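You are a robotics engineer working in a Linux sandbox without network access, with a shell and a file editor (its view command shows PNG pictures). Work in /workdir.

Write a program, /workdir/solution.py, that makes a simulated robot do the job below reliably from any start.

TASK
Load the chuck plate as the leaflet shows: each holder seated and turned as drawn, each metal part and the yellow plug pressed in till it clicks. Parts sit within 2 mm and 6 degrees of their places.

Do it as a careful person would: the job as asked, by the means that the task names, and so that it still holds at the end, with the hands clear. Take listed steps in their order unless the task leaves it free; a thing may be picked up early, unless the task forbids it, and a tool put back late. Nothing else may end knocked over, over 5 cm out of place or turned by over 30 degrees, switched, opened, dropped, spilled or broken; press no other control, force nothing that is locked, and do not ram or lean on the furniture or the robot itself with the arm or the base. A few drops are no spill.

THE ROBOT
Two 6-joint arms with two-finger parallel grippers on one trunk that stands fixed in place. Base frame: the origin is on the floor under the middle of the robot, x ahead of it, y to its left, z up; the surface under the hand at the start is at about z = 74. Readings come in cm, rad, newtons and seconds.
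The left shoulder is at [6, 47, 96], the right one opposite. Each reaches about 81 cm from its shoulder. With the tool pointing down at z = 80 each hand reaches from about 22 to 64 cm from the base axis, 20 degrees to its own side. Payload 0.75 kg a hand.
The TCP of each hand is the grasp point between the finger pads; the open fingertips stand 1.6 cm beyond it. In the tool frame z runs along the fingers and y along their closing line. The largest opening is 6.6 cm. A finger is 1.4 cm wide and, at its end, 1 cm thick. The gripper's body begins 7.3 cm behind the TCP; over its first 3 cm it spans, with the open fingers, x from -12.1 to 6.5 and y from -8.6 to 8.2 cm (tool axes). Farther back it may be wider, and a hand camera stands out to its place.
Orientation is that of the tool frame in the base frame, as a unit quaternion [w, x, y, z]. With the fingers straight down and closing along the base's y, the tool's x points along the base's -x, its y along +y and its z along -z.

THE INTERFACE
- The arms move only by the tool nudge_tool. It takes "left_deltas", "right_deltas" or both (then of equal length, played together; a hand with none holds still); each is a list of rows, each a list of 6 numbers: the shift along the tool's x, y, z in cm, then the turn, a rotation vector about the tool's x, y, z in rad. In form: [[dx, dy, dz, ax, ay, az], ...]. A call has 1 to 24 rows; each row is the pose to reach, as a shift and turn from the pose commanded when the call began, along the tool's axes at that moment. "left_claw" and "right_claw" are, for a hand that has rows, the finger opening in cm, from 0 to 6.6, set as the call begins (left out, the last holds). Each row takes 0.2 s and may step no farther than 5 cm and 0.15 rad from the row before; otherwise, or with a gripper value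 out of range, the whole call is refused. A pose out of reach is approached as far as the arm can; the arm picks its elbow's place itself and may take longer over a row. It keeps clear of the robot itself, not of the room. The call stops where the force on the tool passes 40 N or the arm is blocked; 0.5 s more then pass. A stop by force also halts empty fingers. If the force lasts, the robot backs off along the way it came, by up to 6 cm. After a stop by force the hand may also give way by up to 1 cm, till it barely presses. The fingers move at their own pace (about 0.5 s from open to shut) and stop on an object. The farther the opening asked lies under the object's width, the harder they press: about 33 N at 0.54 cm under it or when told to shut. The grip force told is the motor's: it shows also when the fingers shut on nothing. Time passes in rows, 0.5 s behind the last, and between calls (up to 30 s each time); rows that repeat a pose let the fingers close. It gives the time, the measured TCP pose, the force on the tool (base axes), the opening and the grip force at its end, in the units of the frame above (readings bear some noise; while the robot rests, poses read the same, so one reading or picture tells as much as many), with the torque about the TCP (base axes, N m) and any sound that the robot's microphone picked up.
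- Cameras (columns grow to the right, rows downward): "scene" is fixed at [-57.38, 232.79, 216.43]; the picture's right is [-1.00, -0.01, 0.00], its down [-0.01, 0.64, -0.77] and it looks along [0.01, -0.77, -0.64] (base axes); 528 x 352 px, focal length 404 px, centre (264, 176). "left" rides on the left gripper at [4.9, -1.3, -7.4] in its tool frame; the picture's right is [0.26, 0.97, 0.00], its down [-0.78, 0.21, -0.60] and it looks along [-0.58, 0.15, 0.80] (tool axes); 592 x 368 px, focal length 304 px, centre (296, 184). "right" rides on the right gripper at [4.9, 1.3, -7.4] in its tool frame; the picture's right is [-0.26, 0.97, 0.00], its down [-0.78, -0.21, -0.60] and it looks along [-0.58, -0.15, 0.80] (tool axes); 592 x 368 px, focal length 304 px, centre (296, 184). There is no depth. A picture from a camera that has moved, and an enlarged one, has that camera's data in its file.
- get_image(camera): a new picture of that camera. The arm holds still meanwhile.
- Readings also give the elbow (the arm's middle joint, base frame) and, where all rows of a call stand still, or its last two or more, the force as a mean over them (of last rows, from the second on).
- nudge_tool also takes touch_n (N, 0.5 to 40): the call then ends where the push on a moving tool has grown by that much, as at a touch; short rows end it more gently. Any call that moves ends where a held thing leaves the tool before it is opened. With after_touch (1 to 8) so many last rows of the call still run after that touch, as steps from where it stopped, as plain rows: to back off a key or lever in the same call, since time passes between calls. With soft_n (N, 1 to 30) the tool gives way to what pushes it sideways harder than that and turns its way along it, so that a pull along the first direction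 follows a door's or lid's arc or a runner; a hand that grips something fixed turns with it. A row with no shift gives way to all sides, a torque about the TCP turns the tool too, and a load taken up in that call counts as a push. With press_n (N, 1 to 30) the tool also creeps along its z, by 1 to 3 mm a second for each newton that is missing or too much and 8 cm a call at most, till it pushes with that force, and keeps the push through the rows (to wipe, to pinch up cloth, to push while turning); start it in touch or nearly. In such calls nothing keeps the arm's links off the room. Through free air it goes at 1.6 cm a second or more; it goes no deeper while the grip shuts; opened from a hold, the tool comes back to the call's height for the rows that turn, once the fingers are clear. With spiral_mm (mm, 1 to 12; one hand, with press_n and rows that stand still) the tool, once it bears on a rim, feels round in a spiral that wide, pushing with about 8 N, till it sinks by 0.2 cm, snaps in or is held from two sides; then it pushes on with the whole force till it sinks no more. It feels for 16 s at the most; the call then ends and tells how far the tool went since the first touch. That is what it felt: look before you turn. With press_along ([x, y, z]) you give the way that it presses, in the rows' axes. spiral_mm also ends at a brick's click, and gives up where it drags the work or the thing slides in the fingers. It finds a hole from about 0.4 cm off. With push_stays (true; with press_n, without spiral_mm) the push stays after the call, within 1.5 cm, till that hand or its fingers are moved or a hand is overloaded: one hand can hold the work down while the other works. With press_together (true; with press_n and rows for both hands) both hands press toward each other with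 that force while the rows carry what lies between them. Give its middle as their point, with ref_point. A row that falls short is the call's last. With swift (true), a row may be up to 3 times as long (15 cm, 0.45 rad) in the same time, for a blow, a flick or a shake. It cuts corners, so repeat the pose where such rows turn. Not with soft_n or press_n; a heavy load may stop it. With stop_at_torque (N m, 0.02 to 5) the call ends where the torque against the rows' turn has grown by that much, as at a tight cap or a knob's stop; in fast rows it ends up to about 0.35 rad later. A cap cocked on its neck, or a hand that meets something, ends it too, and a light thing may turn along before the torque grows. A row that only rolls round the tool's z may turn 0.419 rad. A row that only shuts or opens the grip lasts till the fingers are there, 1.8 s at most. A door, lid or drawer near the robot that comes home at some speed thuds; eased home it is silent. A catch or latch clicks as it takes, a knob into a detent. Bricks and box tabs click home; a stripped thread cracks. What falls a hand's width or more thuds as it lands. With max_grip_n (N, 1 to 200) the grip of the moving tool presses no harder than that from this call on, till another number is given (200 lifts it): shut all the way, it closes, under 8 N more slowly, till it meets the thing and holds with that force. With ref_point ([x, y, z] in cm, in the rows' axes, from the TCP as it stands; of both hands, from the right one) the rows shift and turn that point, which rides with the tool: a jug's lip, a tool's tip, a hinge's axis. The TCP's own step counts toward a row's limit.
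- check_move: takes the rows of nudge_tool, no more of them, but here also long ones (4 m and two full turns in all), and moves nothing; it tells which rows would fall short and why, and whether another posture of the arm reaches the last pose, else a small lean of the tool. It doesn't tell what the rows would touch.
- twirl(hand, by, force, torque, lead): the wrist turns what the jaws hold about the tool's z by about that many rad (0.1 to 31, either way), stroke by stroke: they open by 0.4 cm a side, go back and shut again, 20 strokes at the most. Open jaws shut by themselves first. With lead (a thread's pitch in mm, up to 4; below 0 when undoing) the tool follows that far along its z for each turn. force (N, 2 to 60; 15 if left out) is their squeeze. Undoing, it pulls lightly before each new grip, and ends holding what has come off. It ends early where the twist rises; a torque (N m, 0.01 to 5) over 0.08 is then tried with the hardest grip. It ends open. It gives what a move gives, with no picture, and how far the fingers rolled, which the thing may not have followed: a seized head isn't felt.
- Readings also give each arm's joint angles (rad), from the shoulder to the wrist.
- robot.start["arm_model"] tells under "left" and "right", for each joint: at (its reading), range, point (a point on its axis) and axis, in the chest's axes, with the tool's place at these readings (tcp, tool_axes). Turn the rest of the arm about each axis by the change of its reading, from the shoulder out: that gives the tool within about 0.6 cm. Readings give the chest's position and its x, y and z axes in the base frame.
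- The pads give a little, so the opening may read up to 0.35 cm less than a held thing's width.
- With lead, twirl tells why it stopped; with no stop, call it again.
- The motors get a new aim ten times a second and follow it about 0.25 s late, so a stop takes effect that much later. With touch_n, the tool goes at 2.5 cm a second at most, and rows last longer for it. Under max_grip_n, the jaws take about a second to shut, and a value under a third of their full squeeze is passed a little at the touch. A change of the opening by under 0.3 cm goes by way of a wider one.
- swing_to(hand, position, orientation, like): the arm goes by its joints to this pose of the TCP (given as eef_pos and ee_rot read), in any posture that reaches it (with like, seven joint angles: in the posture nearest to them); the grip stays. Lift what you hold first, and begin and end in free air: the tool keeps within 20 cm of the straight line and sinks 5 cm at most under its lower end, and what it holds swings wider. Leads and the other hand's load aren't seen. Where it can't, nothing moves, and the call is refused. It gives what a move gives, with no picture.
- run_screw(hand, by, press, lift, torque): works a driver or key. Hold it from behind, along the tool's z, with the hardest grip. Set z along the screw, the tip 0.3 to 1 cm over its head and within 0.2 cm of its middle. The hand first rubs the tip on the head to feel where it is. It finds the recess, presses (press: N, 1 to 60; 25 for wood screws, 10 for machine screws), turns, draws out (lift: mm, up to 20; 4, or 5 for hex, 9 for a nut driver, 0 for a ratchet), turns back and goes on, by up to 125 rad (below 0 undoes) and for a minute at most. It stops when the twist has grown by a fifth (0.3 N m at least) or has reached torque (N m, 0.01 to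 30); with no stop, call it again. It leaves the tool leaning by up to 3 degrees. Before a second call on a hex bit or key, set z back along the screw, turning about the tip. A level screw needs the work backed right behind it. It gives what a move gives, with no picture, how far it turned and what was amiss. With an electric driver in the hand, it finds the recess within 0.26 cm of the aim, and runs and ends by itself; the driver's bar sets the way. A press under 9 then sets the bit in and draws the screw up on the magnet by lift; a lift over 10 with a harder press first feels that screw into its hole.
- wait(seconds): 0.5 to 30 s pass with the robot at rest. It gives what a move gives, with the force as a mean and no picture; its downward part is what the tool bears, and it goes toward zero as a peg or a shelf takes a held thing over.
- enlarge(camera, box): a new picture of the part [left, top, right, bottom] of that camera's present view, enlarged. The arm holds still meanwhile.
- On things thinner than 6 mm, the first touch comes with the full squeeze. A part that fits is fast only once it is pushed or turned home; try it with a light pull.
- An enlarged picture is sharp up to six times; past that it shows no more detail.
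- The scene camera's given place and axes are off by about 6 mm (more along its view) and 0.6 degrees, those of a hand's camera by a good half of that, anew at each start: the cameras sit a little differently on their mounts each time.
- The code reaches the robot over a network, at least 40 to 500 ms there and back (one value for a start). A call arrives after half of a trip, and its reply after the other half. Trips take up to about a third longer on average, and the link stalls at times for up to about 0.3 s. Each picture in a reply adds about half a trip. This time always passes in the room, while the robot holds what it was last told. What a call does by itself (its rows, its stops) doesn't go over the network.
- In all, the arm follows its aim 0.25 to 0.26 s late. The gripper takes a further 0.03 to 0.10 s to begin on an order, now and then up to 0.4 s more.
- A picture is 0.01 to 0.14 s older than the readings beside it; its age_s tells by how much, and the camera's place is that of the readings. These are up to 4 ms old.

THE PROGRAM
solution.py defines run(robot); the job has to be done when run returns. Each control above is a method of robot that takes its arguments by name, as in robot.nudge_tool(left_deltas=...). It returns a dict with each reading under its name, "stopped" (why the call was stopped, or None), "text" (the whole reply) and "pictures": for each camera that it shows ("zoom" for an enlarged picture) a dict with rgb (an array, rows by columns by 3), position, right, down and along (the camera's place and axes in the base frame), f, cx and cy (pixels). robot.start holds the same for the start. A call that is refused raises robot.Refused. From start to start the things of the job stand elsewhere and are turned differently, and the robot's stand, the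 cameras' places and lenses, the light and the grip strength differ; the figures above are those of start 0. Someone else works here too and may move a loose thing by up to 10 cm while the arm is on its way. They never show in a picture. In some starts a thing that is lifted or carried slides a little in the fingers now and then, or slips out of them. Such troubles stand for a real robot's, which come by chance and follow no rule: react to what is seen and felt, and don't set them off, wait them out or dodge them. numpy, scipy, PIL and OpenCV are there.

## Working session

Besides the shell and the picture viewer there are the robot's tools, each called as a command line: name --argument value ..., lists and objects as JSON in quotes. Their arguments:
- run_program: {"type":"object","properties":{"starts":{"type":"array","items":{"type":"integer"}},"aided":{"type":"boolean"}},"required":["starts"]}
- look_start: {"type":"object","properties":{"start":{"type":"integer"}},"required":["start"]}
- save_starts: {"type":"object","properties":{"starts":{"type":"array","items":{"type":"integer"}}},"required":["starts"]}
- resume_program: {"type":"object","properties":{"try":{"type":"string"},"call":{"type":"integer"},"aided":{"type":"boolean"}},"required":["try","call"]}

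Start 0 reads:
clock: 0.0
left_eef_pos: [36.17, 20.92, 103.98]
left_ee_rot: [-0.005, 0.001, 1.0, 0.006]
left_contact_force: [-0.3, -0.7, 0.2]
left_moment: [-0.01, 0.03, 0.0]
left_gripper_width: 6.6
left_grip_force: 0.0
left_joint angles: [0.714, 0.145, 0.0, 1.456, -0.002, 1.559, 0.71]
left_elbow: [13.53, 40.63, 124.93]
right_eef_pos: [33.41, -11.22, 97.61]
right_ee_rot: [-0.003, -0.003, 1.0, -0.005]
right_contact_force: [-1.4, -0.2, 0.5]
right_moment: [-0.02, -0.05, -0.03]
right_gripper_width: 6.58
right_grip_force: 0.0
right_joint angles: [0.918, 0.342, 0.0, 1.386, -0.002, 1.426, 0.913]
right_elbow: [15.48, -34.76, 122.28]
chest position: [0.01, -0.0, 95.99]
chest axes: [[1.0, 0.0004, 0.0], [-0.0004, 1.0, 0.0], [0.0, 0.0, 1.0]]
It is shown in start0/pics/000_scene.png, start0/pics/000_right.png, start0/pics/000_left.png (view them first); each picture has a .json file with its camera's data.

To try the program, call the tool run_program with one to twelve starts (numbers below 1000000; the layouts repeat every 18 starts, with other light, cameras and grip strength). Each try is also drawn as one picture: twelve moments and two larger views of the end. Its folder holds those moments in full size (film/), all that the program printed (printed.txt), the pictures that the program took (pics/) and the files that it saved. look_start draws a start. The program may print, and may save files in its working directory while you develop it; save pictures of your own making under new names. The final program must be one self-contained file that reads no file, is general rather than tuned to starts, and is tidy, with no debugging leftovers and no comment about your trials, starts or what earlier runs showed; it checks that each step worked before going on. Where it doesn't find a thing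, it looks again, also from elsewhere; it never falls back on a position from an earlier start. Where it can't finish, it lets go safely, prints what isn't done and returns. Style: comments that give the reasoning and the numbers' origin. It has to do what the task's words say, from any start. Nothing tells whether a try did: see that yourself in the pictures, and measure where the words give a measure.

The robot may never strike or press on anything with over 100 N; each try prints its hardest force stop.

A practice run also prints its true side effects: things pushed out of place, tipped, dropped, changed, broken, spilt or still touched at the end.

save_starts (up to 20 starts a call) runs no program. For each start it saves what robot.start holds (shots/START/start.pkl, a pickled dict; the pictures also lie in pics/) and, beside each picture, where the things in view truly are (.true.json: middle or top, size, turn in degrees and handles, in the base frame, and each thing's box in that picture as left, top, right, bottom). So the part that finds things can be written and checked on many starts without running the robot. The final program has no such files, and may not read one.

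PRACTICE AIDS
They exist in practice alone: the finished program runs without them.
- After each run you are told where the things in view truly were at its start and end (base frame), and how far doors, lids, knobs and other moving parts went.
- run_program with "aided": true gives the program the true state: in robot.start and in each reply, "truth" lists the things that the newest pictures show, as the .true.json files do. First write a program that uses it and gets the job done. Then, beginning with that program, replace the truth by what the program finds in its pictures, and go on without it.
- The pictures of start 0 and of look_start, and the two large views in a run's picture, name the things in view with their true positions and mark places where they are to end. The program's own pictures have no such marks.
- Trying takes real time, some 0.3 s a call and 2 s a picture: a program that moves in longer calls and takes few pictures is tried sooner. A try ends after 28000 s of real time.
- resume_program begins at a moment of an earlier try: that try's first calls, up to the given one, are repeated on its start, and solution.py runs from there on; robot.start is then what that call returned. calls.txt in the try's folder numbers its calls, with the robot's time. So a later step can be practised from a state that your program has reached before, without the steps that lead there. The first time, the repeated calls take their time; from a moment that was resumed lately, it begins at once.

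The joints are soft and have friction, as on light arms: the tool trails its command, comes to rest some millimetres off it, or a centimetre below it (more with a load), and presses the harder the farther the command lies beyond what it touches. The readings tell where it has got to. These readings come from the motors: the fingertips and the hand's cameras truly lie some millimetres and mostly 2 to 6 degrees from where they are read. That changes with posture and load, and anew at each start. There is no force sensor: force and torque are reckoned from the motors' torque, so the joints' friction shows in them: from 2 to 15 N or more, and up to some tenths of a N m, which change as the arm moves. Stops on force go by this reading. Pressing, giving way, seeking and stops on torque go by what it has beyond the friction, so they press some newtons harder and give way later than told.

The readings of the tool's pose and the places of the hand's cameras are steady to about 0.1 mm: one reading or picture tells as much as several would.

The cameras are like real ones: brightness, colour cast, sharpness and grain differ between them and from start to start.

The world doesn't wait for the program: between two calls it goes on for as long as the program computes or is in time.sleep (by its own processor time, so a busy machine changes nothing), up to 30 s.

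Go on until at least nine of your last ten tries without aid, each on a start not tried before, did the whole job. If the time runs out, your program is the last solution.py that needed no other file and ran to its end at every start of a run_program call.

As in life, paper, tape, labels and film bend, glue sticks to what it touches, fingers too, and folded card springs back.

```bash
cd /workdir; ls -laR . | head -100; nproc; free -g; python3 -V
```

```text
.:
total 16
drwxr-xr-x  4 agent agent 4096 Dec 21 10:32 .
drwxr-xr-x 22 root  root  4096 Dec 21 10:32 ..
drwxr-xr-x  2 agent agent 4096 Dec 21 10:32 pics
drwxr-xr-x  3 agent agent 4096 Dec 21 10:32 start0

./pics:
total 8
drwxr-xr-x 2 agent agent 4096 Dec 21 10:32 .
drwxr-xr-x 4 agent agent 4096 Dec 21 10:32 ..

./start0:
total 12
drwxr-xr-x 3 agent agent 4096 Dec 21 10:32 .
drwxr-xr-x 4 agent agent 4096 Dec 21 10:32 ..
drwxr-xr-x 2 agent agent 4096 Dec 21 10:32 pics

./start0/pics:
total 840
drwxr-xr-x 2 agent agent   4096 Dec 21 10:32 .
drwxr-xr-x 3 agent agent   4096 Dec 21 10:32 ..
-rw-r--r-- 1 agent agent    194 Jan  1  1970 000_left.json
-rw-r--r-- 1 agent agent 290980 Jan  1  1970 000_left.png
-rw-r--r-- 1 agent agent    197 Jan  1  1970 000_right.json
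-rw-r--r-- 1 agent agent 281350 Jan  1  1970 000_right.png
-rw-r--r-- 1 agent agent    199 Jan  1  1970 000_scene.json
-rw-r--r-- 1 agent agent 260621 Jan  1  1970 000_scene.png
2
               total        used        free      shared  buff/cache   available
Mem:               3           0           3           0           0           3
Swap:              0           0           0
Python 3.13.15
```

View /workdir/start0/pics/000_scene.png

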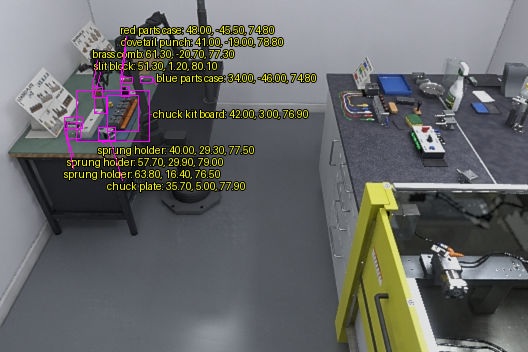

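View /workdir/start0/pics/000_right.png

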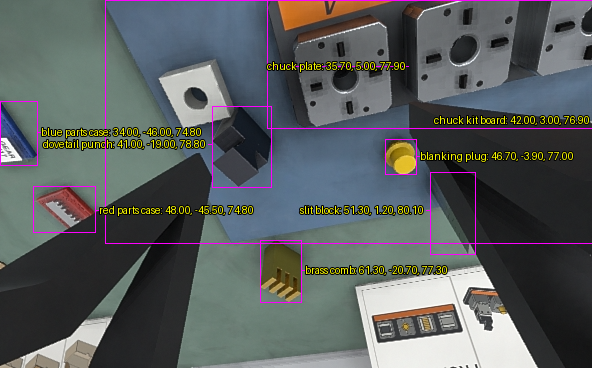

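View /workdir/start0/pics/000_left.png

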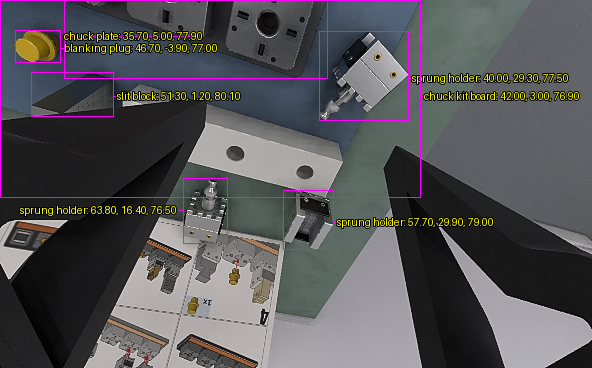

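save_starts --starts '[0,1,2,3,4,5,6,7,8,9,10,11,12,13,14,15,16,17]'

```text
shots/0: start.pkl, pics/000_scene.true.json, pics/000_right.true.json, pics/000_left.true.json
shots/1: start.pkl, pics/000_scene.true.json, pics/000_right.true.json, pics/000_left.true.json
shots/2: start.pkl, pics/000_scene.true.json, pics/000_right.true.json, pics/000_left.true.json
shots/3: start.pkl, pics/000_scene.true.json, pics/000_right.true.json, pics/000_left.true.json
shots/4: start.pkl, pics/000_scene.true.json, pics/000_right.true.json, pics/000_left.true.json
shots/5: start.pkl, pics/000_scene.true.json, pics/000_right.true.json, pics/000_left.true.json
shots/6: start.pkl, pics/000_scene.true.json, pics/000_right.true.json, pics/000_left.true.json
shots/7: start.pkl, pics/000_scene.true.json, pics/000_right.true.json, pics/000_left.true.json
shots/8: start.pkl, pics/000_scene.true.json, pics/000_right.true.json, pics/000_left.true.json
shots/9: start.pkl, pics/000_scene.true.json, pics/000_right.true.json, pics/000_left.true.json
shots/10: start.pkl, pics/000_scene.true.json, pics/000_right.true.json, pics/000_left.true.json
shots/11: start.pkl, pics/000_scene.true.json, pics/000_right.true.json, pics/000_left.true.json
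shots/12: start.pkl, pics/000_scene.true.json, pics/000_right.true.json, pics/000_left.true.json
shots/13: start.pkl, pics/000_scene.true.json, pics/000_right.true.json, pics/000_left.true.json
shots/14: start.pkl, pics/000_scene.true.json, pics/000_right.true.json, pics/000_left.true.json
shots/15: start.pkl, pics/000_scene.true.json, pics/000_right.true.json, pics/000_left.true.json
shots/16: start.pkl, pics/000_scene.true.json, pics/000_right.true.json, pics/000_left.true.json
shots/17: start.pkl, pics/000_scene.true.json, pics/000_right.true.json, pics/000_left.true.json
```

```bash
cd /workdir; cat start0/pics/*.json; python3 -c "
import numpy, scipy, cv2, PIL; print(numpy.__version__, scipy.__version__, cv2.__version__, PIL.__version__)"; pip list 2>/dev/null; which gcc g++ cc
```

```text
{"position": [31.37, 19.48, 111.47], "right": [-0.2544, 0.967, 0.0137], "down": [0.7826, 0.1976, 0.5904], "along": [0.5683, 0.1609, -0.807], "f": 304.0, "cx": 296.0, "cy": 184.0, "age_s": 0.082}{"position": [28.55, -9.89, 105.06], "right": [0.2506, 0.9681, -0.0115], "down": [0.7803, -0.1949, 0.5942], "along": [0.573, -0.1579, -0.8043], "f": 304.0, "cx": 296.0, "cy": 184.0, "age_s": 0.084}{"position": [-57.38, 232.79, 216.43], "right": [-0.9999, -0.0112, 0.0], "down": [-0.0072, 0.6378, -0.7701], "along": [0.0087, -0.7701, -0.6379], "f": 404.2, "cx": 264.0, "cy": 176.0, "age_s": 0.098}2.3.5 1.16.1 4.12.0 12.3.0which: no gcc in (/usr/local/sbin:/usr/local/bin:/usr/sbin:/usr/bin:/sbin:/bin)
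which: no g++ in (/usr/local/sbin:/usr/local/bin:/usr/sbin:/usr/bin:/sbin:/bin)
which: no cc in (/usr/local/sbin:/usr/local/bin:/usr/sbin:/usr/bin:/sbin:/bin)
```

```bash
cd /workdir; ls -R shots/0; for f in shots/0/pics/*.true.json; do echo $f; cat $f; echo; done; python3 -c "
import pickle
d=pickle.load(open('shots/0/start.pkl','rb'))
for k,v in d.items():
    if k=='pictures':
        for c,p in v.items(): print(c,{a:(b if a!='rgb' else b.shape) for a,b in p.items()})
    else: print(k,repr(v))
"
```

```text
shots/0:
pics
start.pkl

shots/0/pics:
000_left.json
000_left.png
000_left.true.json
000_right.json
000_right.png
000_right.true.json
000_scene.json
000_scene.png
000_scene.true.json
shots/0/pics/000_left.true.json
{"time_s": 0.0, "things": [{"name": "sprung holder", "centre": [40.0, 29.3, 77.5], "size": [5.0, 5.6, 10.0], "yaw": 168.0, "tilt": 90, "foot_top_z": [75.0, 80.0], "box": [319, 31, 408, 120]}, {"name": "sprung holder", "centre": [57.7, 29.9, 79.0], "size": [5.0, 5.6, 10.0], "yaw": -93.0, "tilt": 0, "foot_top_z": [74.0, 84.0], "box": [283, 190, 333, 249]}, {"name": "sprung holder", "centre": [63.8, 16.4, 76.5], "size": [5.0, 5.6, 10.0], "yaw": -180.0, "tilt": 90, "foot_top_z": [74.0, 79.0], "box": [183, 178, 227, 243]}, {"name": "slit block", "centre": [51.3, 1.2, 80.1], "size": [2.6, 4.9, 10.2], "yaw": -91.0, "tilt": 0, "foot_top_z": [75.0, 85.2], "box": [31, 72, 113, 116]}, {"name": "brass comb", "centre": [61.3, -20.7, 77.3], "size": [2.6, 4.9, 6.6], "yaw": -55.0, "tilt": 0, "foot_top_z": [74.0, 80.6]}, {"name": "dovetail punch", "centre": [41.0, -19.0, 78.8], "size": [2.6, 4.9, 7.6], "yaw": 114.0, "tilt": 0, "foot_top_z": [75.0, 82.6]}, {"name": "blanking plug", "centre": [46.7, -3.9, 77.0], "size": [3.0, 3.0, 4.0], "yaw": 134.0, "tilt": 0, "foot_top_z":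 [75.0, 79.0], "box": [15, 30, 60, 62]}, {"name": "chuck plate", "centre": [35.7, 5.0, 77.9], "size": [37.0, 11.6, 5.8], "yaw": -90.0, "tilt": 0, "foot_top_z": [75.0, 80.7], "box": [64, 0, 327, 78]}, {"name": "chuck kit board", "centre": [42.0, 3.0, 76.9], "size": [60.0, 30.0, 5.8], "yaw": -90.0, "tilt": 0, "foot_top_z": [74.0, 79.8], "box": [0, 0, 420, 197]}, {"name": "blue parts case", "centre": [34.0, -46.0, 74.8], "size": [8.8, 5.0, 1.7], "yaw": -8.0, "tilt": 0, "foot_top_z": [74.0, 75.7]}, {"name": "red parts case", "centre": [48.0, -45.5, 74.8], "size": [8.8, 5.0, 1.7], "yaw": 7.0, "tilt": 0, "foot_top_z": [74.0, 75.7]}]}
shots/0/pics/000_right.true.json
{"time_s": 0.0, "things": [{"name": "sprung holder", "centre": [40.0, 29.3, 77.5], "size": [5.0, 5.6, 10.0], "yaw": 168.0, "tilt": 90, "foot_top_z": [75.0, 80.0]}, {"name": "sprung holder", "centre": [57.7, 29.9, 79.0], "size": [5.0, 5.6, 10.0], "yaw": -93.0, "tilt": 0, "foot_top_z": [74.0, 84.0]}, {"name": "sprung holder", "centre": [63.8, 16.4, 76.5], "size": [5.0, 5.6, 10.0], "yaw": -180.0, "tilt": 90, "foot_top_z": [74.0, 79.0]}, {"name": "slit block", "centre": [51.3, 1.2, 80.1], "size": [2.6, 4.9, 10.2], "yaw": -91.0, "tilt": 0, "foot_top_z": [75.0, 85.2], "box": [430, 172, 475, 254]}, {"name": "brass comb", "centre": [61.3, -20.7, 77.3], "size": [2.6, 4.9, 6.6], "yaw": -55.0, "tilt": 0, "foot_top_z": [74.0, 80.6], "box": [260, 240, 301, 302]}, {"name": "dovetail punch", "centre": [41.0, -19.0, 78.8], "size": [2.6, 4.9, 7.6], "yaw": 114.0, "tilt": 0, "foot_top_z": [75.0, 82.6], "box": [212, 106, 271, 187]}, {"name": "blanking plug", "centre": [46.7, -3.9, 77.0], "size": [3.0, 3.0, 4.0], "yaw": 134.0, "tilt": 0, "foot_top_z": [75.0, 79.0], "box": [385, 139, 416, 174]}, {"name": "chuck plate", "centre": [35.7,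 5.0, 77.9], "size": [37.0, 11.6, 5.8], "yaw": -90.0, "tilt": 0, "foot_top_z": [75.0, 80.7], "box": [267, 0, 592, 128]}, {"name": "chuck kit board", "centre": [42.0, 3.0, 76.9], "size": [60.0, 30.0, 5.8], "yaw": -90.0, "tilt": 0, "foot_top_z": [74.0, 79.8], "box": [105, 0, 592, 243]}, {"name": "blue parts case", "centre": [34.0, -46.0, 74.8], "size": [8.8, 5.0, 1.7], "yaw": -8.0, "tilt": 0, "foot_top_z": [74.0, 75.7], "box": [0, 101, 37, 165]}, {"name": "red parts case", "centre": [48.0, -45.5, 74.8], "size": [8.8, 5.0, 1.7], "yaw": 7.0, "tilt": 0, "foot_top_z": [74.0, 75.7], "box": [33, 186, 95, 232]}]}
shots/0/pics/000_scene.true.json
{"time_s": 0.0, "things": [{"name": "sprung holder", "centre": [40.0, 29.3, 77.5], "size": [5.0, 5.6, 10.0], "yaw": 168.0, "tilt": 90, "foot_top_z": [75.0, 80.0], "box": [98, 127, 115, 140]}, {"name": "sprung holder", "centre": [57.7, 29.9, 79.0], "size": [5.0, 5.6, 10.0], "yaw": -93.0, "tilt": 0, "foot_top_z": [74.0, 84.0], "box": [67, 122, 80, 138]}, {"name": "sprung holder", "centre": [63.8, 16.4, 76.5], "size": [5.0, 5.6, 10.0], "yaw": -180.0, "tilt": 90, "foot_top_z": [74.0, 79.0], "box": [64, 117, 82, 128]}, {"name": "slit block", "centre": [51.3, 1.2, 80.1], "size": [2.6, 4.9, 10.2], "yaw": -91.0, "tilt": 0, "foot_top_z": [75.0, 85.2], "box": [94, 97, 106, 113]}, {"name": "brass comb", "centre": [61.3, -20.7, 77.3], "size": [2.6, 4.9, 6.6], "yaw": -55.0, "tilt": 0, "foot_top_z": [74.0, 80.6], "box": [92, 87, 102, 97]}, {"name": "dovetail punch", "centre": [41.0, -19.0, 78.8], "size": [2.6, 4.9, 7.6], "yaw": 114.0, "tilt": 0, "foot_top_z": [75.0, 82.6], "box": [121, 86, 129, 96]}, {"name": "blanking plug", "centre": [46.7, -3.9, 77.0], "size": [3.0, 3.0, 4.0], "yaw": 134.0, "tilt": 0, "foot_top_z": [75.0, 79.0]}, {"name": "chuck plate",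 "centre": [35.7, 5.0, 77.9], "size": [37.0, 11.6, 5.8], "yaw": -90.0, "tilt": 0, "foot_top_z": [75.0, 80.7], "box": [107, 95, 138, 131]}, {"name": "chuck kit board", "centre": [42.0, 3.0, 76.9], "size": [60.0, 30.0, 5.8], "yaw": -90.0, "tilt": 0, "foot_top_z": [74.0, 79.8], "box": [76, 90, 149, 141]}, {"name": "blue parts case", "centre": [34.0, -46.0, 74.8], "size": [8.8, 5.0, 1.7], "yaw": -8.0, "tilt": 0, "foot_top_z": [74.0, 75.7], "box": [140, 77, 152, 82]}, {"name": "red parts case", "centre": [48.0, -45.5, 74.8], "size": [8.8, 5.0, 1.7], "yaw": 7.0, "tilt": 0, "foot_top_z": [74.0, 75.7], "box": [120, 77, 132, 82]}]}
stopped None
text 'clock: 0.0\nleft_eef_pos: [36.17, 20.92, 103.98]\nleft_ee_rot: [-0.005, 0.001, 1.0, 0.006]\nleft_contact_force: [-0.3, -0.7, 0.2]\nleft_moment: [-0.01, 0.03, 0.0]\nleft_gripper_width: 6.6\nleft_grip_force: 0.0\nleft_joint angles: [0.714, 0.145, 0.0, 1.456, -0.002, 1.559, 0.71]\nleft_elbow: [13.53, 40.63, 124.93]\nright_eef_pos: [33.41, -11.22, 97.61]\nright_ee_rot: [-0.003, -0.003, 1.0, -0.005]\nright_contact_force: [-1.4, -0.2, 0.5]\nright_moment: [-0.02, -0.05, -0.03]\nright_gripper_width: 6.58\nright_grip_force: 0.0\nright_joint angles: [0.918, 0.342, 0.0, 1.386, -0.002, 1.426, 0.913]\nright_elbow: [15.48, -34.76, 122.28]\nchest position: [0.01, -0.0, 95.99]\nchest axes: [[1.0, 0.0004, 0.0], [-0.0004, 1.0, 0.0], [0.0, 0.0, 1.0]]'
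clock 0.0
left_eef_pos [36.17, 20.92, 103.98]
left_ee_rot [-0.005, 0.001, 1.0, 0.006]
left_contact_force [-0.3, -0.7, 0.2]
left_moment [-0.01, 0.03, 0.0]
left_gripper_width 6.6
left_grip_force 0.0
left_joint angles [0.714, 0.145, 0.0, 1.456, -0.002, 1.559, 0.71]
left_elbow [13.53, 40.63, 124.93]
right_eef_pos [33.41, -11.22, 97.61]
right_ee_rot [-0.003, -0.003, 1.0, -0.005]
right_contact_force [-1.4, -0.2, 0.5]
right_moment [-0.02, -0.05, -0.03]
right_gripper_width 6.58
right_grip_force 0.0
right_joint angles [0.918, 0.342, 0.0, 1.386, -0.002, 1.426, 0.913]
right_elbow [15.48, -34.76, 122.28]
chest position [0.01, -0.0, 95.99]
chest axes [[1.0, 0.0004, 0.0], [-0.0004, 1.0, 0.0], [0.0, 0.0, 1.0]]
scene {'position': array([-57.38, 232.79, 216.43]), 'right': array([-0.9999, -0.0112,  0.    ]), 'down': array([-0.0072,  0.6378, -0.7701]), 'along': array([ 0.0087, -0.7701, -0.6379]), 'f': 404.2, 'cx': 264.0, 'cy': 176.0, 'age_s': 0.098, 'rgb': (352, 528, 3)}
right {'position': array([ 28.55,  -9.89, 105.06]), 'right': array([ 0.2506,  0.9681, -0.0115]), 'down': array([ 0.7803, -0.1949,  0.5942]), 'along': array([ 0.573 , -0.1579, -0.8043]), 'f': 304.0, 'cx': 296.0, 'cy': 184.0, 'age_s': 0.084, 'rgb': (368, 592, 3)}
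left {'position': array([ 31.37,  19.48, 111.47]), 'right': array([-0.2544,  0.967 ,  0.0137]), 'down': array([0.7826, 0.1976, 0.5904]), 'along': array([ 0.5683,  0.1609, -0.807 ]), 'f': 304.0, 'cx': 296.0, 'cy': 184.0, 'age_s': 0.082, 'rgb': (368, 592, 3)}
arm_model {'left': {'at': [0.71367, 0.14469, 0.0, 1.45508, -0.00087, 1.55806, 0.7107], 'range': [[-3.05433, 3.05433], [-1.81514, 1.22173], [0.0, 0.0], [0.03491, 3.10669], [-3.05433, 3.05433], [-1.8326, 2.19911], [-3.05433, 3.05433]], 'point': [[6.0, 47.0, -4.8], [6.0, 47.0, 0.0], [6.0, 47.0, 0.0], [13.73, 40.31, 28.83], [28.84, 27.22, 28.25], [36.39, 20.68, 27.95], [36.27, 20.8, 17.48]], 'axis': [[0.0, 0.0, -1.0], [0.6547, 0.7559, 0.0], [0.0, 0.0, 0.0], [0.6547, 0.7559, 0.0], [-0.7556, 0.6544, 0.0291], [0.6547, 0.7559, 0.0009], [0.0118, -0.0114, 0.9999]], 'slides': [False, False, False, False, False, False, False], 'tcp': [36.17, 20.91, 7.98], 'tool_axes': [[-0.9999, 0.0023, 0.011], [0.0024, 0.9999, 0.0114], [-0.011, 0.0114, -0.9999]]}, 'right': {'at': [0.91769, 0.34156, 0.0, 1.38666, -0.00105, 1.42576, 0.91211], 'range': [[-3.05433, 3.05433], [-1.81514, 1.22173], [0.0, 0.0], [0.03491, 3.10669], [-3.05433, 3.05433], [-1.8326, 2.19911], [-3.05433, 3.05433]], 'point': [[6.0, -47.0, -4.81], [6.0, -47.0, 0.0], [6.0, -47.0, 0.0], [15.52, -34.56, 26.27], [27.52, -18.88, 23.14], [33.52, -11.03, 21.57], [33.45, -11.14, 11.1]], 'axis': [[0.0, 0.0, 1.0], [-0.7942, 0.6077, 0.0], [0.0, 0.0, 0.0], [-0.7942, 0.6077, 0.0], [0.6002, 0.7844, -0.1567], [-0.7943, 0.6076, -0.001], [-0.0067, -0.0103, -0.9999]], 'slides': [False, False, False, False, False, False, False], 'tcp': [33.39, -11.24, 1.6], 'tool_axes': [[-1.0, -0.0049, 0.006], [-0.005, 0.9999, -0.0103], [-0.0059, -0.0103, -0.9999]]}}
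```

look_start --start 1

```text
clock: 0.0
left_eef_pos: [33.12, 71.27, 108.35]
left_ee_rot: [-0.011, -0.002, 1.0, -0.01]
left_contact_force: [0.2, 0.3, -0.3]
left_moment: [0.04, 0.01, 0.02]
left_gripper_width: 6.61
left_grip_force: 0.1
left_joint angles: [-0.73, 0.038, 0.0, 1.447, 0.0, 1.686, -0.726]
left_elbow: [11.19, 51.7, 125.61]
right_eef_pos: [31.0, -16.92, 110.04]
right_ee_rot: [-0.005, -0.003, 1.0, -0.004]
right_contact_force: [0.3, -0.6, 0.3]
right_moment: [0.04, -0.04, 0.0]
right_gripper_width: 6.61
right_grip_force: 0.0
right_joint angles: [0.876, 0.131, 0.0, 1.271, 0.003, 1.752, 0.871]
right_elbow: [12.16, -39.57, 124.87]
chest position: [0.01, -0.0, 96.0]
chest axes: [[1.0, 0.0004, 0.0], [-0.0004, 1.0, 0.0], [0.0, 0.0, 1.0]]
pictures: runs/002_start1/pics/000_scene.png, runs/002_start1/pics/000_right.png, runs/002_start1/pics/000_left.png
```

View /workdir/runs/002_start1/pics/000_scene.png

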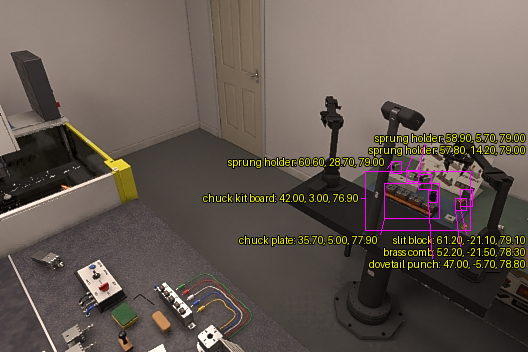

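View /workdir/runs/002_start1/pics/000_right.png

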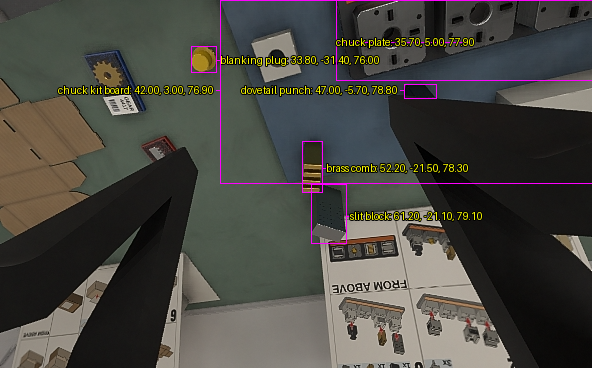

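View /workdir/runs/002_start1/pics/000_left.png

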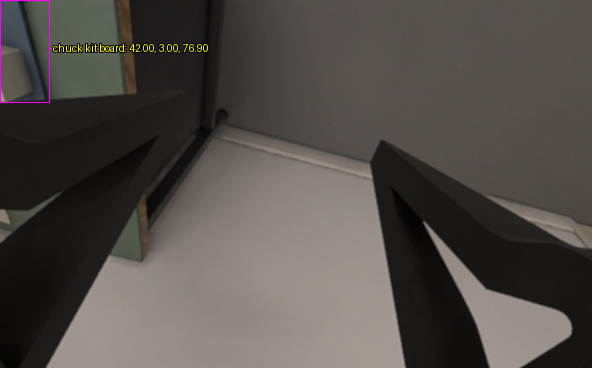

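```bash
cd /workdir; python3 -c "
import json,pickle
for s in range(18):
    d=pickle.load(open(f'shots/{s}/start.pkl','rb'))
    print('---',s,d['left_eef_pos'],d['right_eef_pos'],d['chest position'], d['chest axes'][0], d['scene']['position'], d['left']['f'], d['right']['f'])
    seen={}
    for c in ['scene','left','right']:
        for t in json.load(open(f'shots/{s}/pics/000_{c}.true.json'))['things']:
            seen[(t['name'],tuple(t['centre']))]=t
    for t in seen.values():
        print('   %-18s'%t['name'],t['centre'],t['size'],t['yaw'],t['tilt'],t['foot_top_z'],{k:v for k,v in t.items() if k not in ('name','centre','size','yaw','tilt','foot_top_z','box')} or '')
"
```

```text
Traceback (most recent call last):
  File "<string>", line 5, in <module>
    print('---',s,d['left_eef_pos'],d['right_eef_pos'],d['chest position'], d['chest axes'][0], d['scene']['position'], d['left']['f'], d['right']['f'])
                                                                                                ~^^^^^^^^^
KeyError: 'scene'
```

```bash
cd /workdir; python3 -c "
import json,pickle
for s in range(18):
    d=pickle.load(open(f'shots/{s}/start.pkl','rb'))
    P=d['pictures']
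    print('---',s,d['left_eef_pos'],d['right_eef_pos'],d['chest position'], d['chest axes'][0], P['scene']['position'], P['left']['f'], P['right']['f'],P['left']['rgb'].shape)
    seen={}
    for c in ['scene','left','right']:
        for t in json.load(open(f'shots/{s}/pics/000_{c}.true.json'))['things']:
            seen[(t['name'],tuple(t['centre']))]=t
    for t in seen.values():
        if 'case' in t['name']: continue
        print('   %-16s'%t['name'],t['centre'],t['size'] if t['name'] in ('sprung holder','chuck plate') and s>100 else '',t['yaw'],t['tilt'],{k:v for k,v in t.items() if k not in ('name','centre','size','yaw','tilt','foot_top_z','box')} or '')
"
```

```text
--- 0 [36.17, 20.92, 103.98] [33.41, -11.22, 97.61] [0.01, -0.0, 95.99] [1.0, 0.0004, 0.0] [-57.38 232.79 216.43] 304.0 304.0 (368, 592, 3)
   sprung holder    [40.0, 29.3, 77.5]  168.0 90 
   sprung holder    [57.7, 29.9, 79.0]  -93.0 0 
   sprung holder    [63.8, 16.4, 76.5]  -180.0 90 
   slit block       [51.3, 1.2, 80.1]  -91.0 0 
   brass comb       [61.3, -20.7, 77.3]  -55.0 0 
   dovetail punch   [41.0, -19.0, 78.8]  114.0 0 
   blanking plug    [46.7, -3.9, 77.0]  134.0 0 
   chuck plate      [35.7, 5.0, 77.9]  -90.0 0 
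   chuck kit board  [42.0, 3.0, 76.9]  -90.0 0 
--- 1 [33.12, 71.27, 108.35] [31.0, -16.92, 110.04] [0.01, -0.0, 96.0] [1.0, 0.0004, 0.0] [-160.06  -61.82  215.32] 304.0 304.0 (368, 592, 3)
   sprung holder    [57.8, 14.2, 79.0]  -4.0 0 
   sprung holder    [58.9, 5.7, 79.0]  56.0 0 
   sprung holder    [60.6, 28.7, 79.0]  -107.0 0 
   slit block       [61.2, -21.1, 79.1]  143.0 0 
   brass comb       [52.2, -21.5, 78.3]  -108.0 0 
   dovetail punch   [47.0, -5.7, 78.8]  74.0 0 
   blanking plug    [33.8, -31.4, 76.0]  -38.0 0 
   chuck plate      [35.7, 5.0, 77.9]  -90.0 0 
   chuck kit board  [42.0, 3.0, 76.9]  -90.0 0 
--- 2 [28.53, 3.85, 103.69] [33.43, -25.1, 107.74] [0.0, -0.01, 96.0] [1.0, 0.0004, 0.0] [-48.34 193.26 203.76] 304.0 304.0 (368, 592, 3)
   sprung holder    [60.8, 5.2, 79.0]  -161.0 0 
   sprung holder    [46.3, -6.3, 80.0]  15.0 0 
   sprung holder    [54.0, -8.5, 80.0]  -162.0 0 
   slit block       [30.3, -25.9, 80.1]  178.0 0 
   brass comb       [63.0, -23.2, 75.3]  -178.0 90 
   dovetail punch   [47.3, -30.8, 78.8]  -38.0 0 
   blanking plug    [38.0, -22.0, 77.0]  -124.0 0 
   chuck plate      [35.7, 0.0, 77.9]  -90.0 0 
   chuck kit board  [42.0, -2.0, 76.9]  -90.0 0 
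--- 3 [34.8, 5.31, 97.43] [43.01, -41.28, 100.15] [0.0, -0.0, 96.02] [1.0, 0.0, 0.0] [-85.16 -65.67 219.27] 304.0 304.0 (368, 592, 3)
   sprung holder    [58.5, 22.4, 79.0]  178.0 0 
   sprung holder    [47.4, 6.2, 80.3]  166.0 3 
   sprung holder    [58.9, -13.6, 79.0]  -51.0 0 
   slit block       [48.5, -17.4, 80.1]  -171.0 0 
   brass comb       [28.9, -35.9, 78.3]  105.0 0 
   dovetail punch   [59.2, -30.2, 77.8]  6.0 0 
   blanking plug    [45.0, -28.6, 77.0]  18.0 0 
   chuck plate      [35.7, -5.0, 77.9]  -90.0 0 
   chuck kit board  [42.0, -7.0, 76.9]  -90.0 0 Traceback (most recent call last):
  File "<string>", line 13, in <module>
    print('   %-16s'%t['name'],t['centre'],t['size'] if t['name'] in ('sprung holder','chuck plate') and s>100 else '',t['yaw'],t['tilt'],{k:v for k,v in t.items() if k not in ('name','centre','size','yaw','tilt','foot_top_z','box')} or '')
                                                                                                                       ~^^^^^^^
KeyError: 'yaw'
```

```bash
cd /workdir; python3 -c "
import json,pickle
for s in range(3,18):
    d=pickle.load(open(f'shots/{s}/start.pkl','rb'))
    P=d['pictures']
    print('---',s,d['left_eef_pos'],d['right_eef_pos'],d['chest position'], d['chest axes'][0], P['left']['f'], P['right']['f'])
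    seen={}
    for c in ['scene','left','right']:
        for t in json.load(open(f'shots/{s}/pics/000_{c}.true.json'))['things']:
            seen[(t['name'],tuple(t.get('centre',[0])))]=t
    for t in seen.values():
        if 'case' in t['name']: continue
        print('   %-16s'%t['name'],t.get('centre'),t.get('yaw'),t.get('tilt'),{k:v for k,v in t.items() if k not in ('name','centre','size','yaw','tilt','foot_top_z','box')} or '')
"
```

```text
--- 3 [34.8, 5.31, 97.43] [43.01, -41.28, 100.15] [0.0, -0.0, 96.02] [1.0, 0.0, 0.0] 304.0 304.0
   sprung holder    [58.5, 22.4, 79.0] 178.0 0 
   sprung holder    [47.4, 6.2, 80.3] 166.0 3 
   sprung holder    [58.9, -13.6, 79.0] -51.0 0 
   slit block       [48.5, -17.4, 80.1] -171.0 0 
   brass comb       [28.9, -35.9, 78.3] 105.0 0 
   dovetail punch   [59.2, -30.2, 77.8] 6.0 0 
   blanking plug    [45.0, -28.6, 77.0] 18.0 0 
   chuck plate      [35.7, -5.0, 77.9] -90.0 0 
   chuck kit board  [42.0, -7.0, 76.9] -90.0 0 
   brown mailer left inner wall [38.1, -67.6, 74.1] None None {'handles': [[38.1, -65.5, 74.1]], 'moves': 'turns', 'axis': [1.0, 0.0, 0.0], 'pivot': [38.1, -70.4, 74.1], 'now': 0.0, 'shut_open': [90.0, 0.0]}
   brown mailer left wall top [38.1, -70.8, 74.1] None None {'moves': 'turns', 'axis': [1.0, 0.0, 0.0], 'pivot': [38.1, -71.1, 74.1], 'now': 0.0, 'shut_open': [90.0, 0.0]}
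   brown mailer left outer wall [38.1, -74.0, 74.1] None None {'moves': 'turns', 'axis': [1.0, 0.0, 0.0], 'pivot': [38.1, -76.9, 74.1], 'now': -0.0, 'shut_open': [90.0, 0.0]}
   brown mailer left back ear [46.1, -75.0, 74.1] None None {'handles': [[45.7, -73.2, 74.1]], 'moves': 'turns', 'axis': [1.0, 0.0, 0.0], 'pivot': [46.3, -77.3, 74.1], 'now': 0.0, 'shut_open': [90.0, 0.0]}
   chuck plate leaflet [76.4, 0.4, 87.3] -84.0 0 
--- 4 [30.31, 73.94, 102.38] [34.34, -7.65, 100.17] [-0.0, 0.0, 96.0] [1.0, 0.0, 0.0] 304.0 304.0
   sprung holder    [59.5, 17.4, 79.0] 55.0 0 
   sprung holder    [59.2, 28.5, 79.0] -79.0 0 
   sprung holder    [50.7, 9.0, 80.0] -151.0 0 
   slit block       [40.9, -13.2, 80.1] -163.0 0 
   brass comb       [46.5, -3.7, 78.3] -23.0 0 
   dovetail punch   [61.3, 6.5, 77.8] -158.0 0 
   blanking plug    [55.2, -16.1, 77.0] 84.0 0 
   chuck plate      [35.7, 15.0, 77.9] -90.0 0 
   chuck kit board  [42.0, 13.0, 76.9] -90.0 0 
--- 5 [36.56, 20.11, 100.95] [33.22, -11.77, 104.45] [0.01, -0.01, 96.01] [1.0, 0.0, 0.0] 304.0 304.0
   sprung holder    [47.3, 26.4, 79.0] 125.0 0 
   sprung holder    [44.9, 5.0, 77.9] -55.0 61 
   sprung holder    [59.7, 12.7, 79.0] -63.0 0 
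   slit block       [36.6, -44.3, 75.3] 0.0 90 
   brass comb       [54.4, -6.1, 78.3] 108.0 0 
   dovetail punch   [47.8, -33.0, 78.8] -53.0 0 
   blanking plug    [54.9, -14.7, 77.0] 136.0 0 
   chuck plate      [35.7, -5.0, 77.9] -90.0 0 
   chuck kit board  [42.0, -7.0, 76.9] -90.0 0 
--- 6 [37.27, 18.67, 100.25] [31.44, -16.06, 106.79] [0.0, -0.01, 96.0] [1.0, 0.0, 0.0] 304.0 304.0
   sprung holder    [50.6, 7.3, 80.0] 180.0 0 
   sprung holder    [65.7, 32.7, 79.0] -89.0 0 
   sprung holder    [68.2, 12.1, 76.5] 151.0 90 
   slit block       [49.5, -14.9, 80.1] 89.0 0 
   brass comb       [32.7, -18.2, 78.3] -118.0 0 
   dovetail punch   [54.0, -21.6, 78.8] -111.0 0 
   chuck plate      [40.7, 10.0, 77.9] -90.0 0 
   chuck kit board  [47.0, 8.0, 76.9] -90.0 0 
--- 7 [37.19, 65.38, 101.15] [43.82, -26.95, 101.24] [0.03, 0.01, 96.01] [1.0, 0.0, 0.0] 304.0 304.0
   sprung holder    [49.2, 25.9, 79.0] 125.0 0 
   sprung holder    [60.6, 12.4, 79.0] -13.0 0 
   sprung holder    [59.9, 1.4, 76.8] 139.0 90 
   slit block       [52.6, -19.3, 80.1] 32.0 0 
   brass comb       [43.3, -35.1, 78.3] -38.0 0 
   dovetail punch   [45.3, -3.7, 78.8] 162.0 0 
   blanking plug    [30.2, -36.2, 77.0] 143.0 0 
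   chuck plate      [35.7, -5.0, 77.9] -90.0 0 
   chuck kit board  [42.0, -7.0, 76.9] -90.0 0 
   chuck plate leaflet [76.4, -8.3, 87.3] -93.0 0 
--- 8 [32.65, 13.36, 101.87] [32.37, -14.09, 105.63] [0.0, 0.02, 95.99] [1.0, 0.0, 0.0] 304.0 304.0
   sprung holder    [55.6, 24.4, 79.0] 41.0 0 
   sprung holder    [45.5, -1.0, 80.0] 176.0 0 
   sprung holder    [58.7, -4.1, 79.0] 176.0 0 
   slit block       [40.1, -40.7, 79.1] 151.0 0 
   brass comb       [46.1, -9.4, 78.3] 85.0 0 
   dovetail punch   [48.1, -35.7, 78.8] 23.0 0 
   blanking plug    [60.7, -21.1, 76.0] -101.0 0 
   chuck plate      [35.7, -5.0, 77.9] -90.0 0 
   chuck kit board  [42.0, -7.0, 76.9] -90.0 0 
--- 9 [36.21, 66.84, 99.72] [36.02, -21.11, 104.58] [0.01, -0.0, 96.0] [1.0, 0.0, 0.0] 304.0 304.0
   sprung holder    [45.8, 15.2, 80.0] 91.0 0 
   sprung holder    [59.9, 17.0, 79.0] -138.0 0 
   sprung holder    [59.5, 3.2, 79.0] 70.0 0 
   slit block       [66.1, -8.8, 76.4] -68.0 90 
   brass comb       [44.0, -35.9, 75.3] 88.0 90 
   dovetail punch   [48.4, -22.6, 78.8] 18.0 0 
   chuck plate      [35.7, 0.0, 77.9] -90.0 0 
   chuck kit board  [42.0, -2.0, 76.9] -90.0 0 
--- 10 [28.42, 4.92, 104.36] [34.08, -28.42, 110.1] [0.01, 0.01, 96.0] [1.0, 0.0, 0.0] 304.0 304.0
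   sprung holder    [58.4, 22.3, 79.0] 65.0 0 
   sprung holder    [49.5, 3.9, 79.0] 180.0 44 
   sprung holder    [65.2, -29.1, 79.0] -132.0 0 
   slit block       [52.0, -34.7, 80.1] -124.0 0 
   brass comb       [67.1, -21.5, 75.3] -174.0 90 
   dovetail punch   [32.5, -40.9, 78.8] -58.0 0 
   blanking plug    [38.4, -31.9, 77.0] 109.0 0 
   chuck plate      [40.7, -10.0, 77.9] -90.0 0 
   chuck kit board  [47.0, -12.0, 76.9] -90.0 0 
--- 11 [33.55, 10.89, 97.53] [32.58, -13.48, 104.33] [0.01, -0.01, 96.01] [1.0, 0.0, 0.0] 304.0 304.0
   sprung holder    [45.5, -5.5, 77.8] 170.0 90 
   sprung holder    [59.0, -6.8, 79.0] 122.0 0 
   sprung holder    [55.0, 25.0, 79.0] 165.0 0 
   slit block       [45.8, -21.7, 80.1] -9.0 0 
   brass comb       [61.9, -28.2, 75.3] -147.0 90 
   dovetail punch   [44.1, -33.1, 78.8] 88.0 0 
   blanking plug    [49.5, -10.9, 77.0] 103.0 0 
   chuck plate      [35.7, -5.0, 77.9] -90.0 0 
   chuck kit board  [42.0, -7.0, 76.9] -90.0 0 
--- 12 [32.6, 71.49, 100.12] [32.44, -71.95, 107.41] [0.01, -0.01, 96.01] [1.0, 0.0, 0.0] 304.0 304.0
   sprung holder    [54.8, 26.4, 79.0] 12.0 0 
   sprung holder    [46.4, 25.0, 79.0] 115.0 0 
   sprung holder    [60.4, 14.0, 79.0] 127.0 0 
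   slit block       [43.6, -31.1, 80.1] -131.0 0 
   dovetail punch   [52.8, -26.9, 78.8] 79.0 0 
   brown mailer left front ear [30.1, -75.0, 74.1] None None {'handles': [[30.5, -73.2, 74.1]], 'moves': 'turns', 'axis': [1.0, 0.0, 0.0], 'pivot': [29.9, -77.3, 74.1], 'now': -0.0, 'shut_open': [90.0, 0.0]}
   brown mailer left wall top [38.1, -70.8, 74.1] None None {'moves': 'turns', 'axis': [1.0, 0.0, 0.0], 'pivot': [38.1, -71.1, 74.1], 'now': 0.0, 'shut_open': [90.0, 0.0]}
   brown mailer left outer wall [38.1, -74.0, 74.1] None None {'moves': 'turns', 'axis': [1.0, 0.0, 0.0], 'pivot': [38.1, -76.9, 74.1], 'now': -0.0, 'shut_open': [90.0, 0.0]}
   brown mailer left inner wall [38.1, -67.6, 74.1] None None {'handles': [[38.1, -65.5, 74.1]], 'moves': 'turns', 'axis': [1.0, 0.0, 0.0], 'pivot': [38.1, -70.4, 74.1], 'now': 0.0, 'shut_open': [90.0, 0.0]}
   brown mailer front wall [30.0, -86.0, 74.1] None None {'moves': 'turns', 'axis': [0.0, 1.0, 0.0], 'pivot': [32.9, -86.0, 74.1], 'now': -0.0, 'shut_open': [90.0, 0.0]}
   brown mailer left back ear [46.1, -75.0, 74.1] None None {'handles': [[45.7, -73.2, 74.1]], 'moves': 'turns', 'axis': [1.0, 0.0, 0.0], 'pivot': [46.3, -77.3, 74.1], 'now': 0.0, 'shut_open': [90.0, 0.0]}
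   brown mailer     [38.1, -86.0, 74.1] -90.0 0 
   brown mailer back wall [46.3, -86.0, 74.1] None None {'moves': 'turns', 'axis': [0.0, -1.0, 0.0], 'pivot': [43.4, -86.0, 74.1], 'now': -0.0, 'shut_open': [90.0, 0.0]}
   brown mailer left lid wing [54.3, -75.9, 74.1] None None {'handles': [[55.3, -74.0, 74.1]], 'moves': 'turns', 'axis': [1.0, 0.0, 0.0], 'pivot': [54.1, -78.1, 74.1], 'now': 0.0, 'shut_open': [90.0, 0.0]}
--- 13 [34.61, 6.47, 102.73] [33.64, -24.69, 108.9] [0.01, -0.01, 96.0] [1.0, 0.0004, 0.0] 304.0 304.0
   sprung holder    [49.5, 20.8, 79.0] -47.0 0 
   sprung holder    [44.6, 2.0, 78.9] -180.0 44 
   sprung holder    [59.4, -9.8, 79.0] 73.0 0 
   slit block       [53.5, -25.7, 80.1] -157.0 0 
   brass comb       [38.0, -31.6, 78.3] -103.0 0 
   dovetail punch   [28.0, -40.5, 78.8] -149.0 0 
   blanking plug    [52.9, -41.3, 77.0] 10.0 0 
   chuck plate      [35.7, -10.0, 77.9] -90.0 0 
   chuck kit board  [42.0, -12.0, 76.9] -90.0 0 
--- 14 [35.25, 68.3, 100.57] [36.2, -20.88, 103.19] [0.0, -0.01, 95.99] [1.0, 0.0004, 0.0] 304.0 304.0
   sprung holder    [57.9, 24.4, 79.0] 81.0 0 
   sprung holder    [63.0, 7.4, 76.8] 96.0 90 
   sprung holder    [51.4, -9.8, 80.0] -75.0 0 
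   slit block       [50.3, -32.9, 80.1] -97.0 0 
   brass comb       [62.1, -12.0, 75.3] 26.0 90 
   dovetail punch   [51.3, -25.5, 78.8] -152.0 0 
   blanking plug    [58.1, -28.9, 76.0] -74.0 0 
   chuck plate      [35.7, -5.0, 77.9] -90.0 0 
   chuck kit board  [42.0, -7.0, 76.9] -90.0 0 
--- 15 [34.92, 4.47, 99.87] [33.47, -24.93, 109.86] [0.0, 0.01, 96.0] [1.0, 0.0004, 0.0] 304.0 304.0
   sprung holder    [53.1, 32.1, 79.0] 90.0 0 
   sprung holder    [58.5, -1.7, 79.0] 148.0 0 
   sprung holder    [35.5, -22.9, 80.0] -78.0 0 
   slit block       [32.1, -35.0, 79.1] 8.0 0 
   brass comb       [44.7, -29.3, 78.3] -145.0 0 
   dovetail punch   [46.7, -14.1, 78.8] 5.0 0 
   blanking plug    [44.3, -22.1, 77.0] 100.0 0 
   chuck plate      [35.7, 0.0, 77.9] -90.0 0 
   chuck kit board  [42.0, -2.0, 76.9] -90.0 0 
--- 16 [37.92, 17.38, 97.56] [32.29, -14.18, 101.96] [-0.03, 0.01, 96.0] [1.0, 0.0, 0.0] 304.0 304.0
   sprung holder    [63.9, 4.4, 76.8] 88.0 90 
   sprung holder    [64.3, -4.6, 76.5] 135.0 90 
   sprung holder    [53.0, 20.3, 79.0] -12.0 0 
   slit block       [50.4, -38.6, 80.1] 93.0 0 
   brass comb       [61.6, -14.8, 75.3] -35.0 90 
   dovetail punch   [43.5, -36.5, 78.8] -126.0 0 
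   blanking plug    [48.1, -20.8, 77.0] -102.0 0 
   chuck plate      [35.7, -10.0, 77.9] -90.0 0 
   chuck kit board  [42.0, -12.0, 76.9] -90.0 0 
--- 17 [31.68, 72.76, 106.97] [33.82, -9.86, 102.88] [0.0, 0.01, 95.98] [1.0, 0.0, 0.0] 304.0 304.0
   sprung holder    [51.0, 26.9, 79.0] 118.0 0 
   sprung holder    [45.7, 1.2, 77.8] -15.0 90 
   sprung holder    [59.1, 17.2, 79.0] -75.0 0 
   slit block       [56.7, -31.9, 80.1] -87.0 0 
   brass comb       [45.6, -13.4, 78.3] -123.0 0 
   dovetail punch   [28.5, -36.0, 78.8] -106.0 0 
   blanking plug    [56.7, -16.5, 77.0] 22.0 0 
   chuck plate      [35.7, -5.0, 77.9] -90.0 0 
   chuck kit board  [42.0, -7.0, 76.9] -90.0 0 
```

```bash
cd /workdir; mkdir -p tmp; cat > tools.py <<'EOF'
import cv2, numpy as np, json, sys
def sheet(paths,out,cols=2,scale=1.0,labels=None):
    ims=[cv2.imread(p) if isinstance(p,str) else p for p in paths]
    ims=[cv2.resize(i,None,fx=scale,fy=scale,interpolation=cv2.INTER_CUBIC if scale>1 else cv2.INTER_AREA) for i in ims]
    h=max(i.shape[0] for i in ims); w=max(i.shape[1] for i in ims)
    rows=(len(ims)+cols-1)//cols
    S=np.zeros((rows*h,cols*w,3),np.uint8)
    for k,i in enumerate(ims):
        r,c=divmod(k,cols); S[r*h:r*h+i.shape[0],c*w:c*w+i.shape[1]]=i
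        lab=labels[k] if labels else (paths[k].split('/')[-1] if isinstance(paths[k],str) else str(k))
        cv2.putText(S,lab,(c*w+4,r*h+14),cv2.FONT_HERSHEY_SIMPLEX,0.45,(0,255,255),1)
    cv2.imwrite(out,S)
EOF
python3 -c "
from tools import *
sheet([f'shots/{s}/pics/000_{c}.png' for s in (0,2,5) for c in ('right','left')],'tmp/a.png',2,1.5)
sheet([f'shots/{s}/pics/000_{c}.png' for s in (10,13,16) for c in ('right','left')],'tmp/b.png',2,1.5)
"
```

```text
(no output)
```

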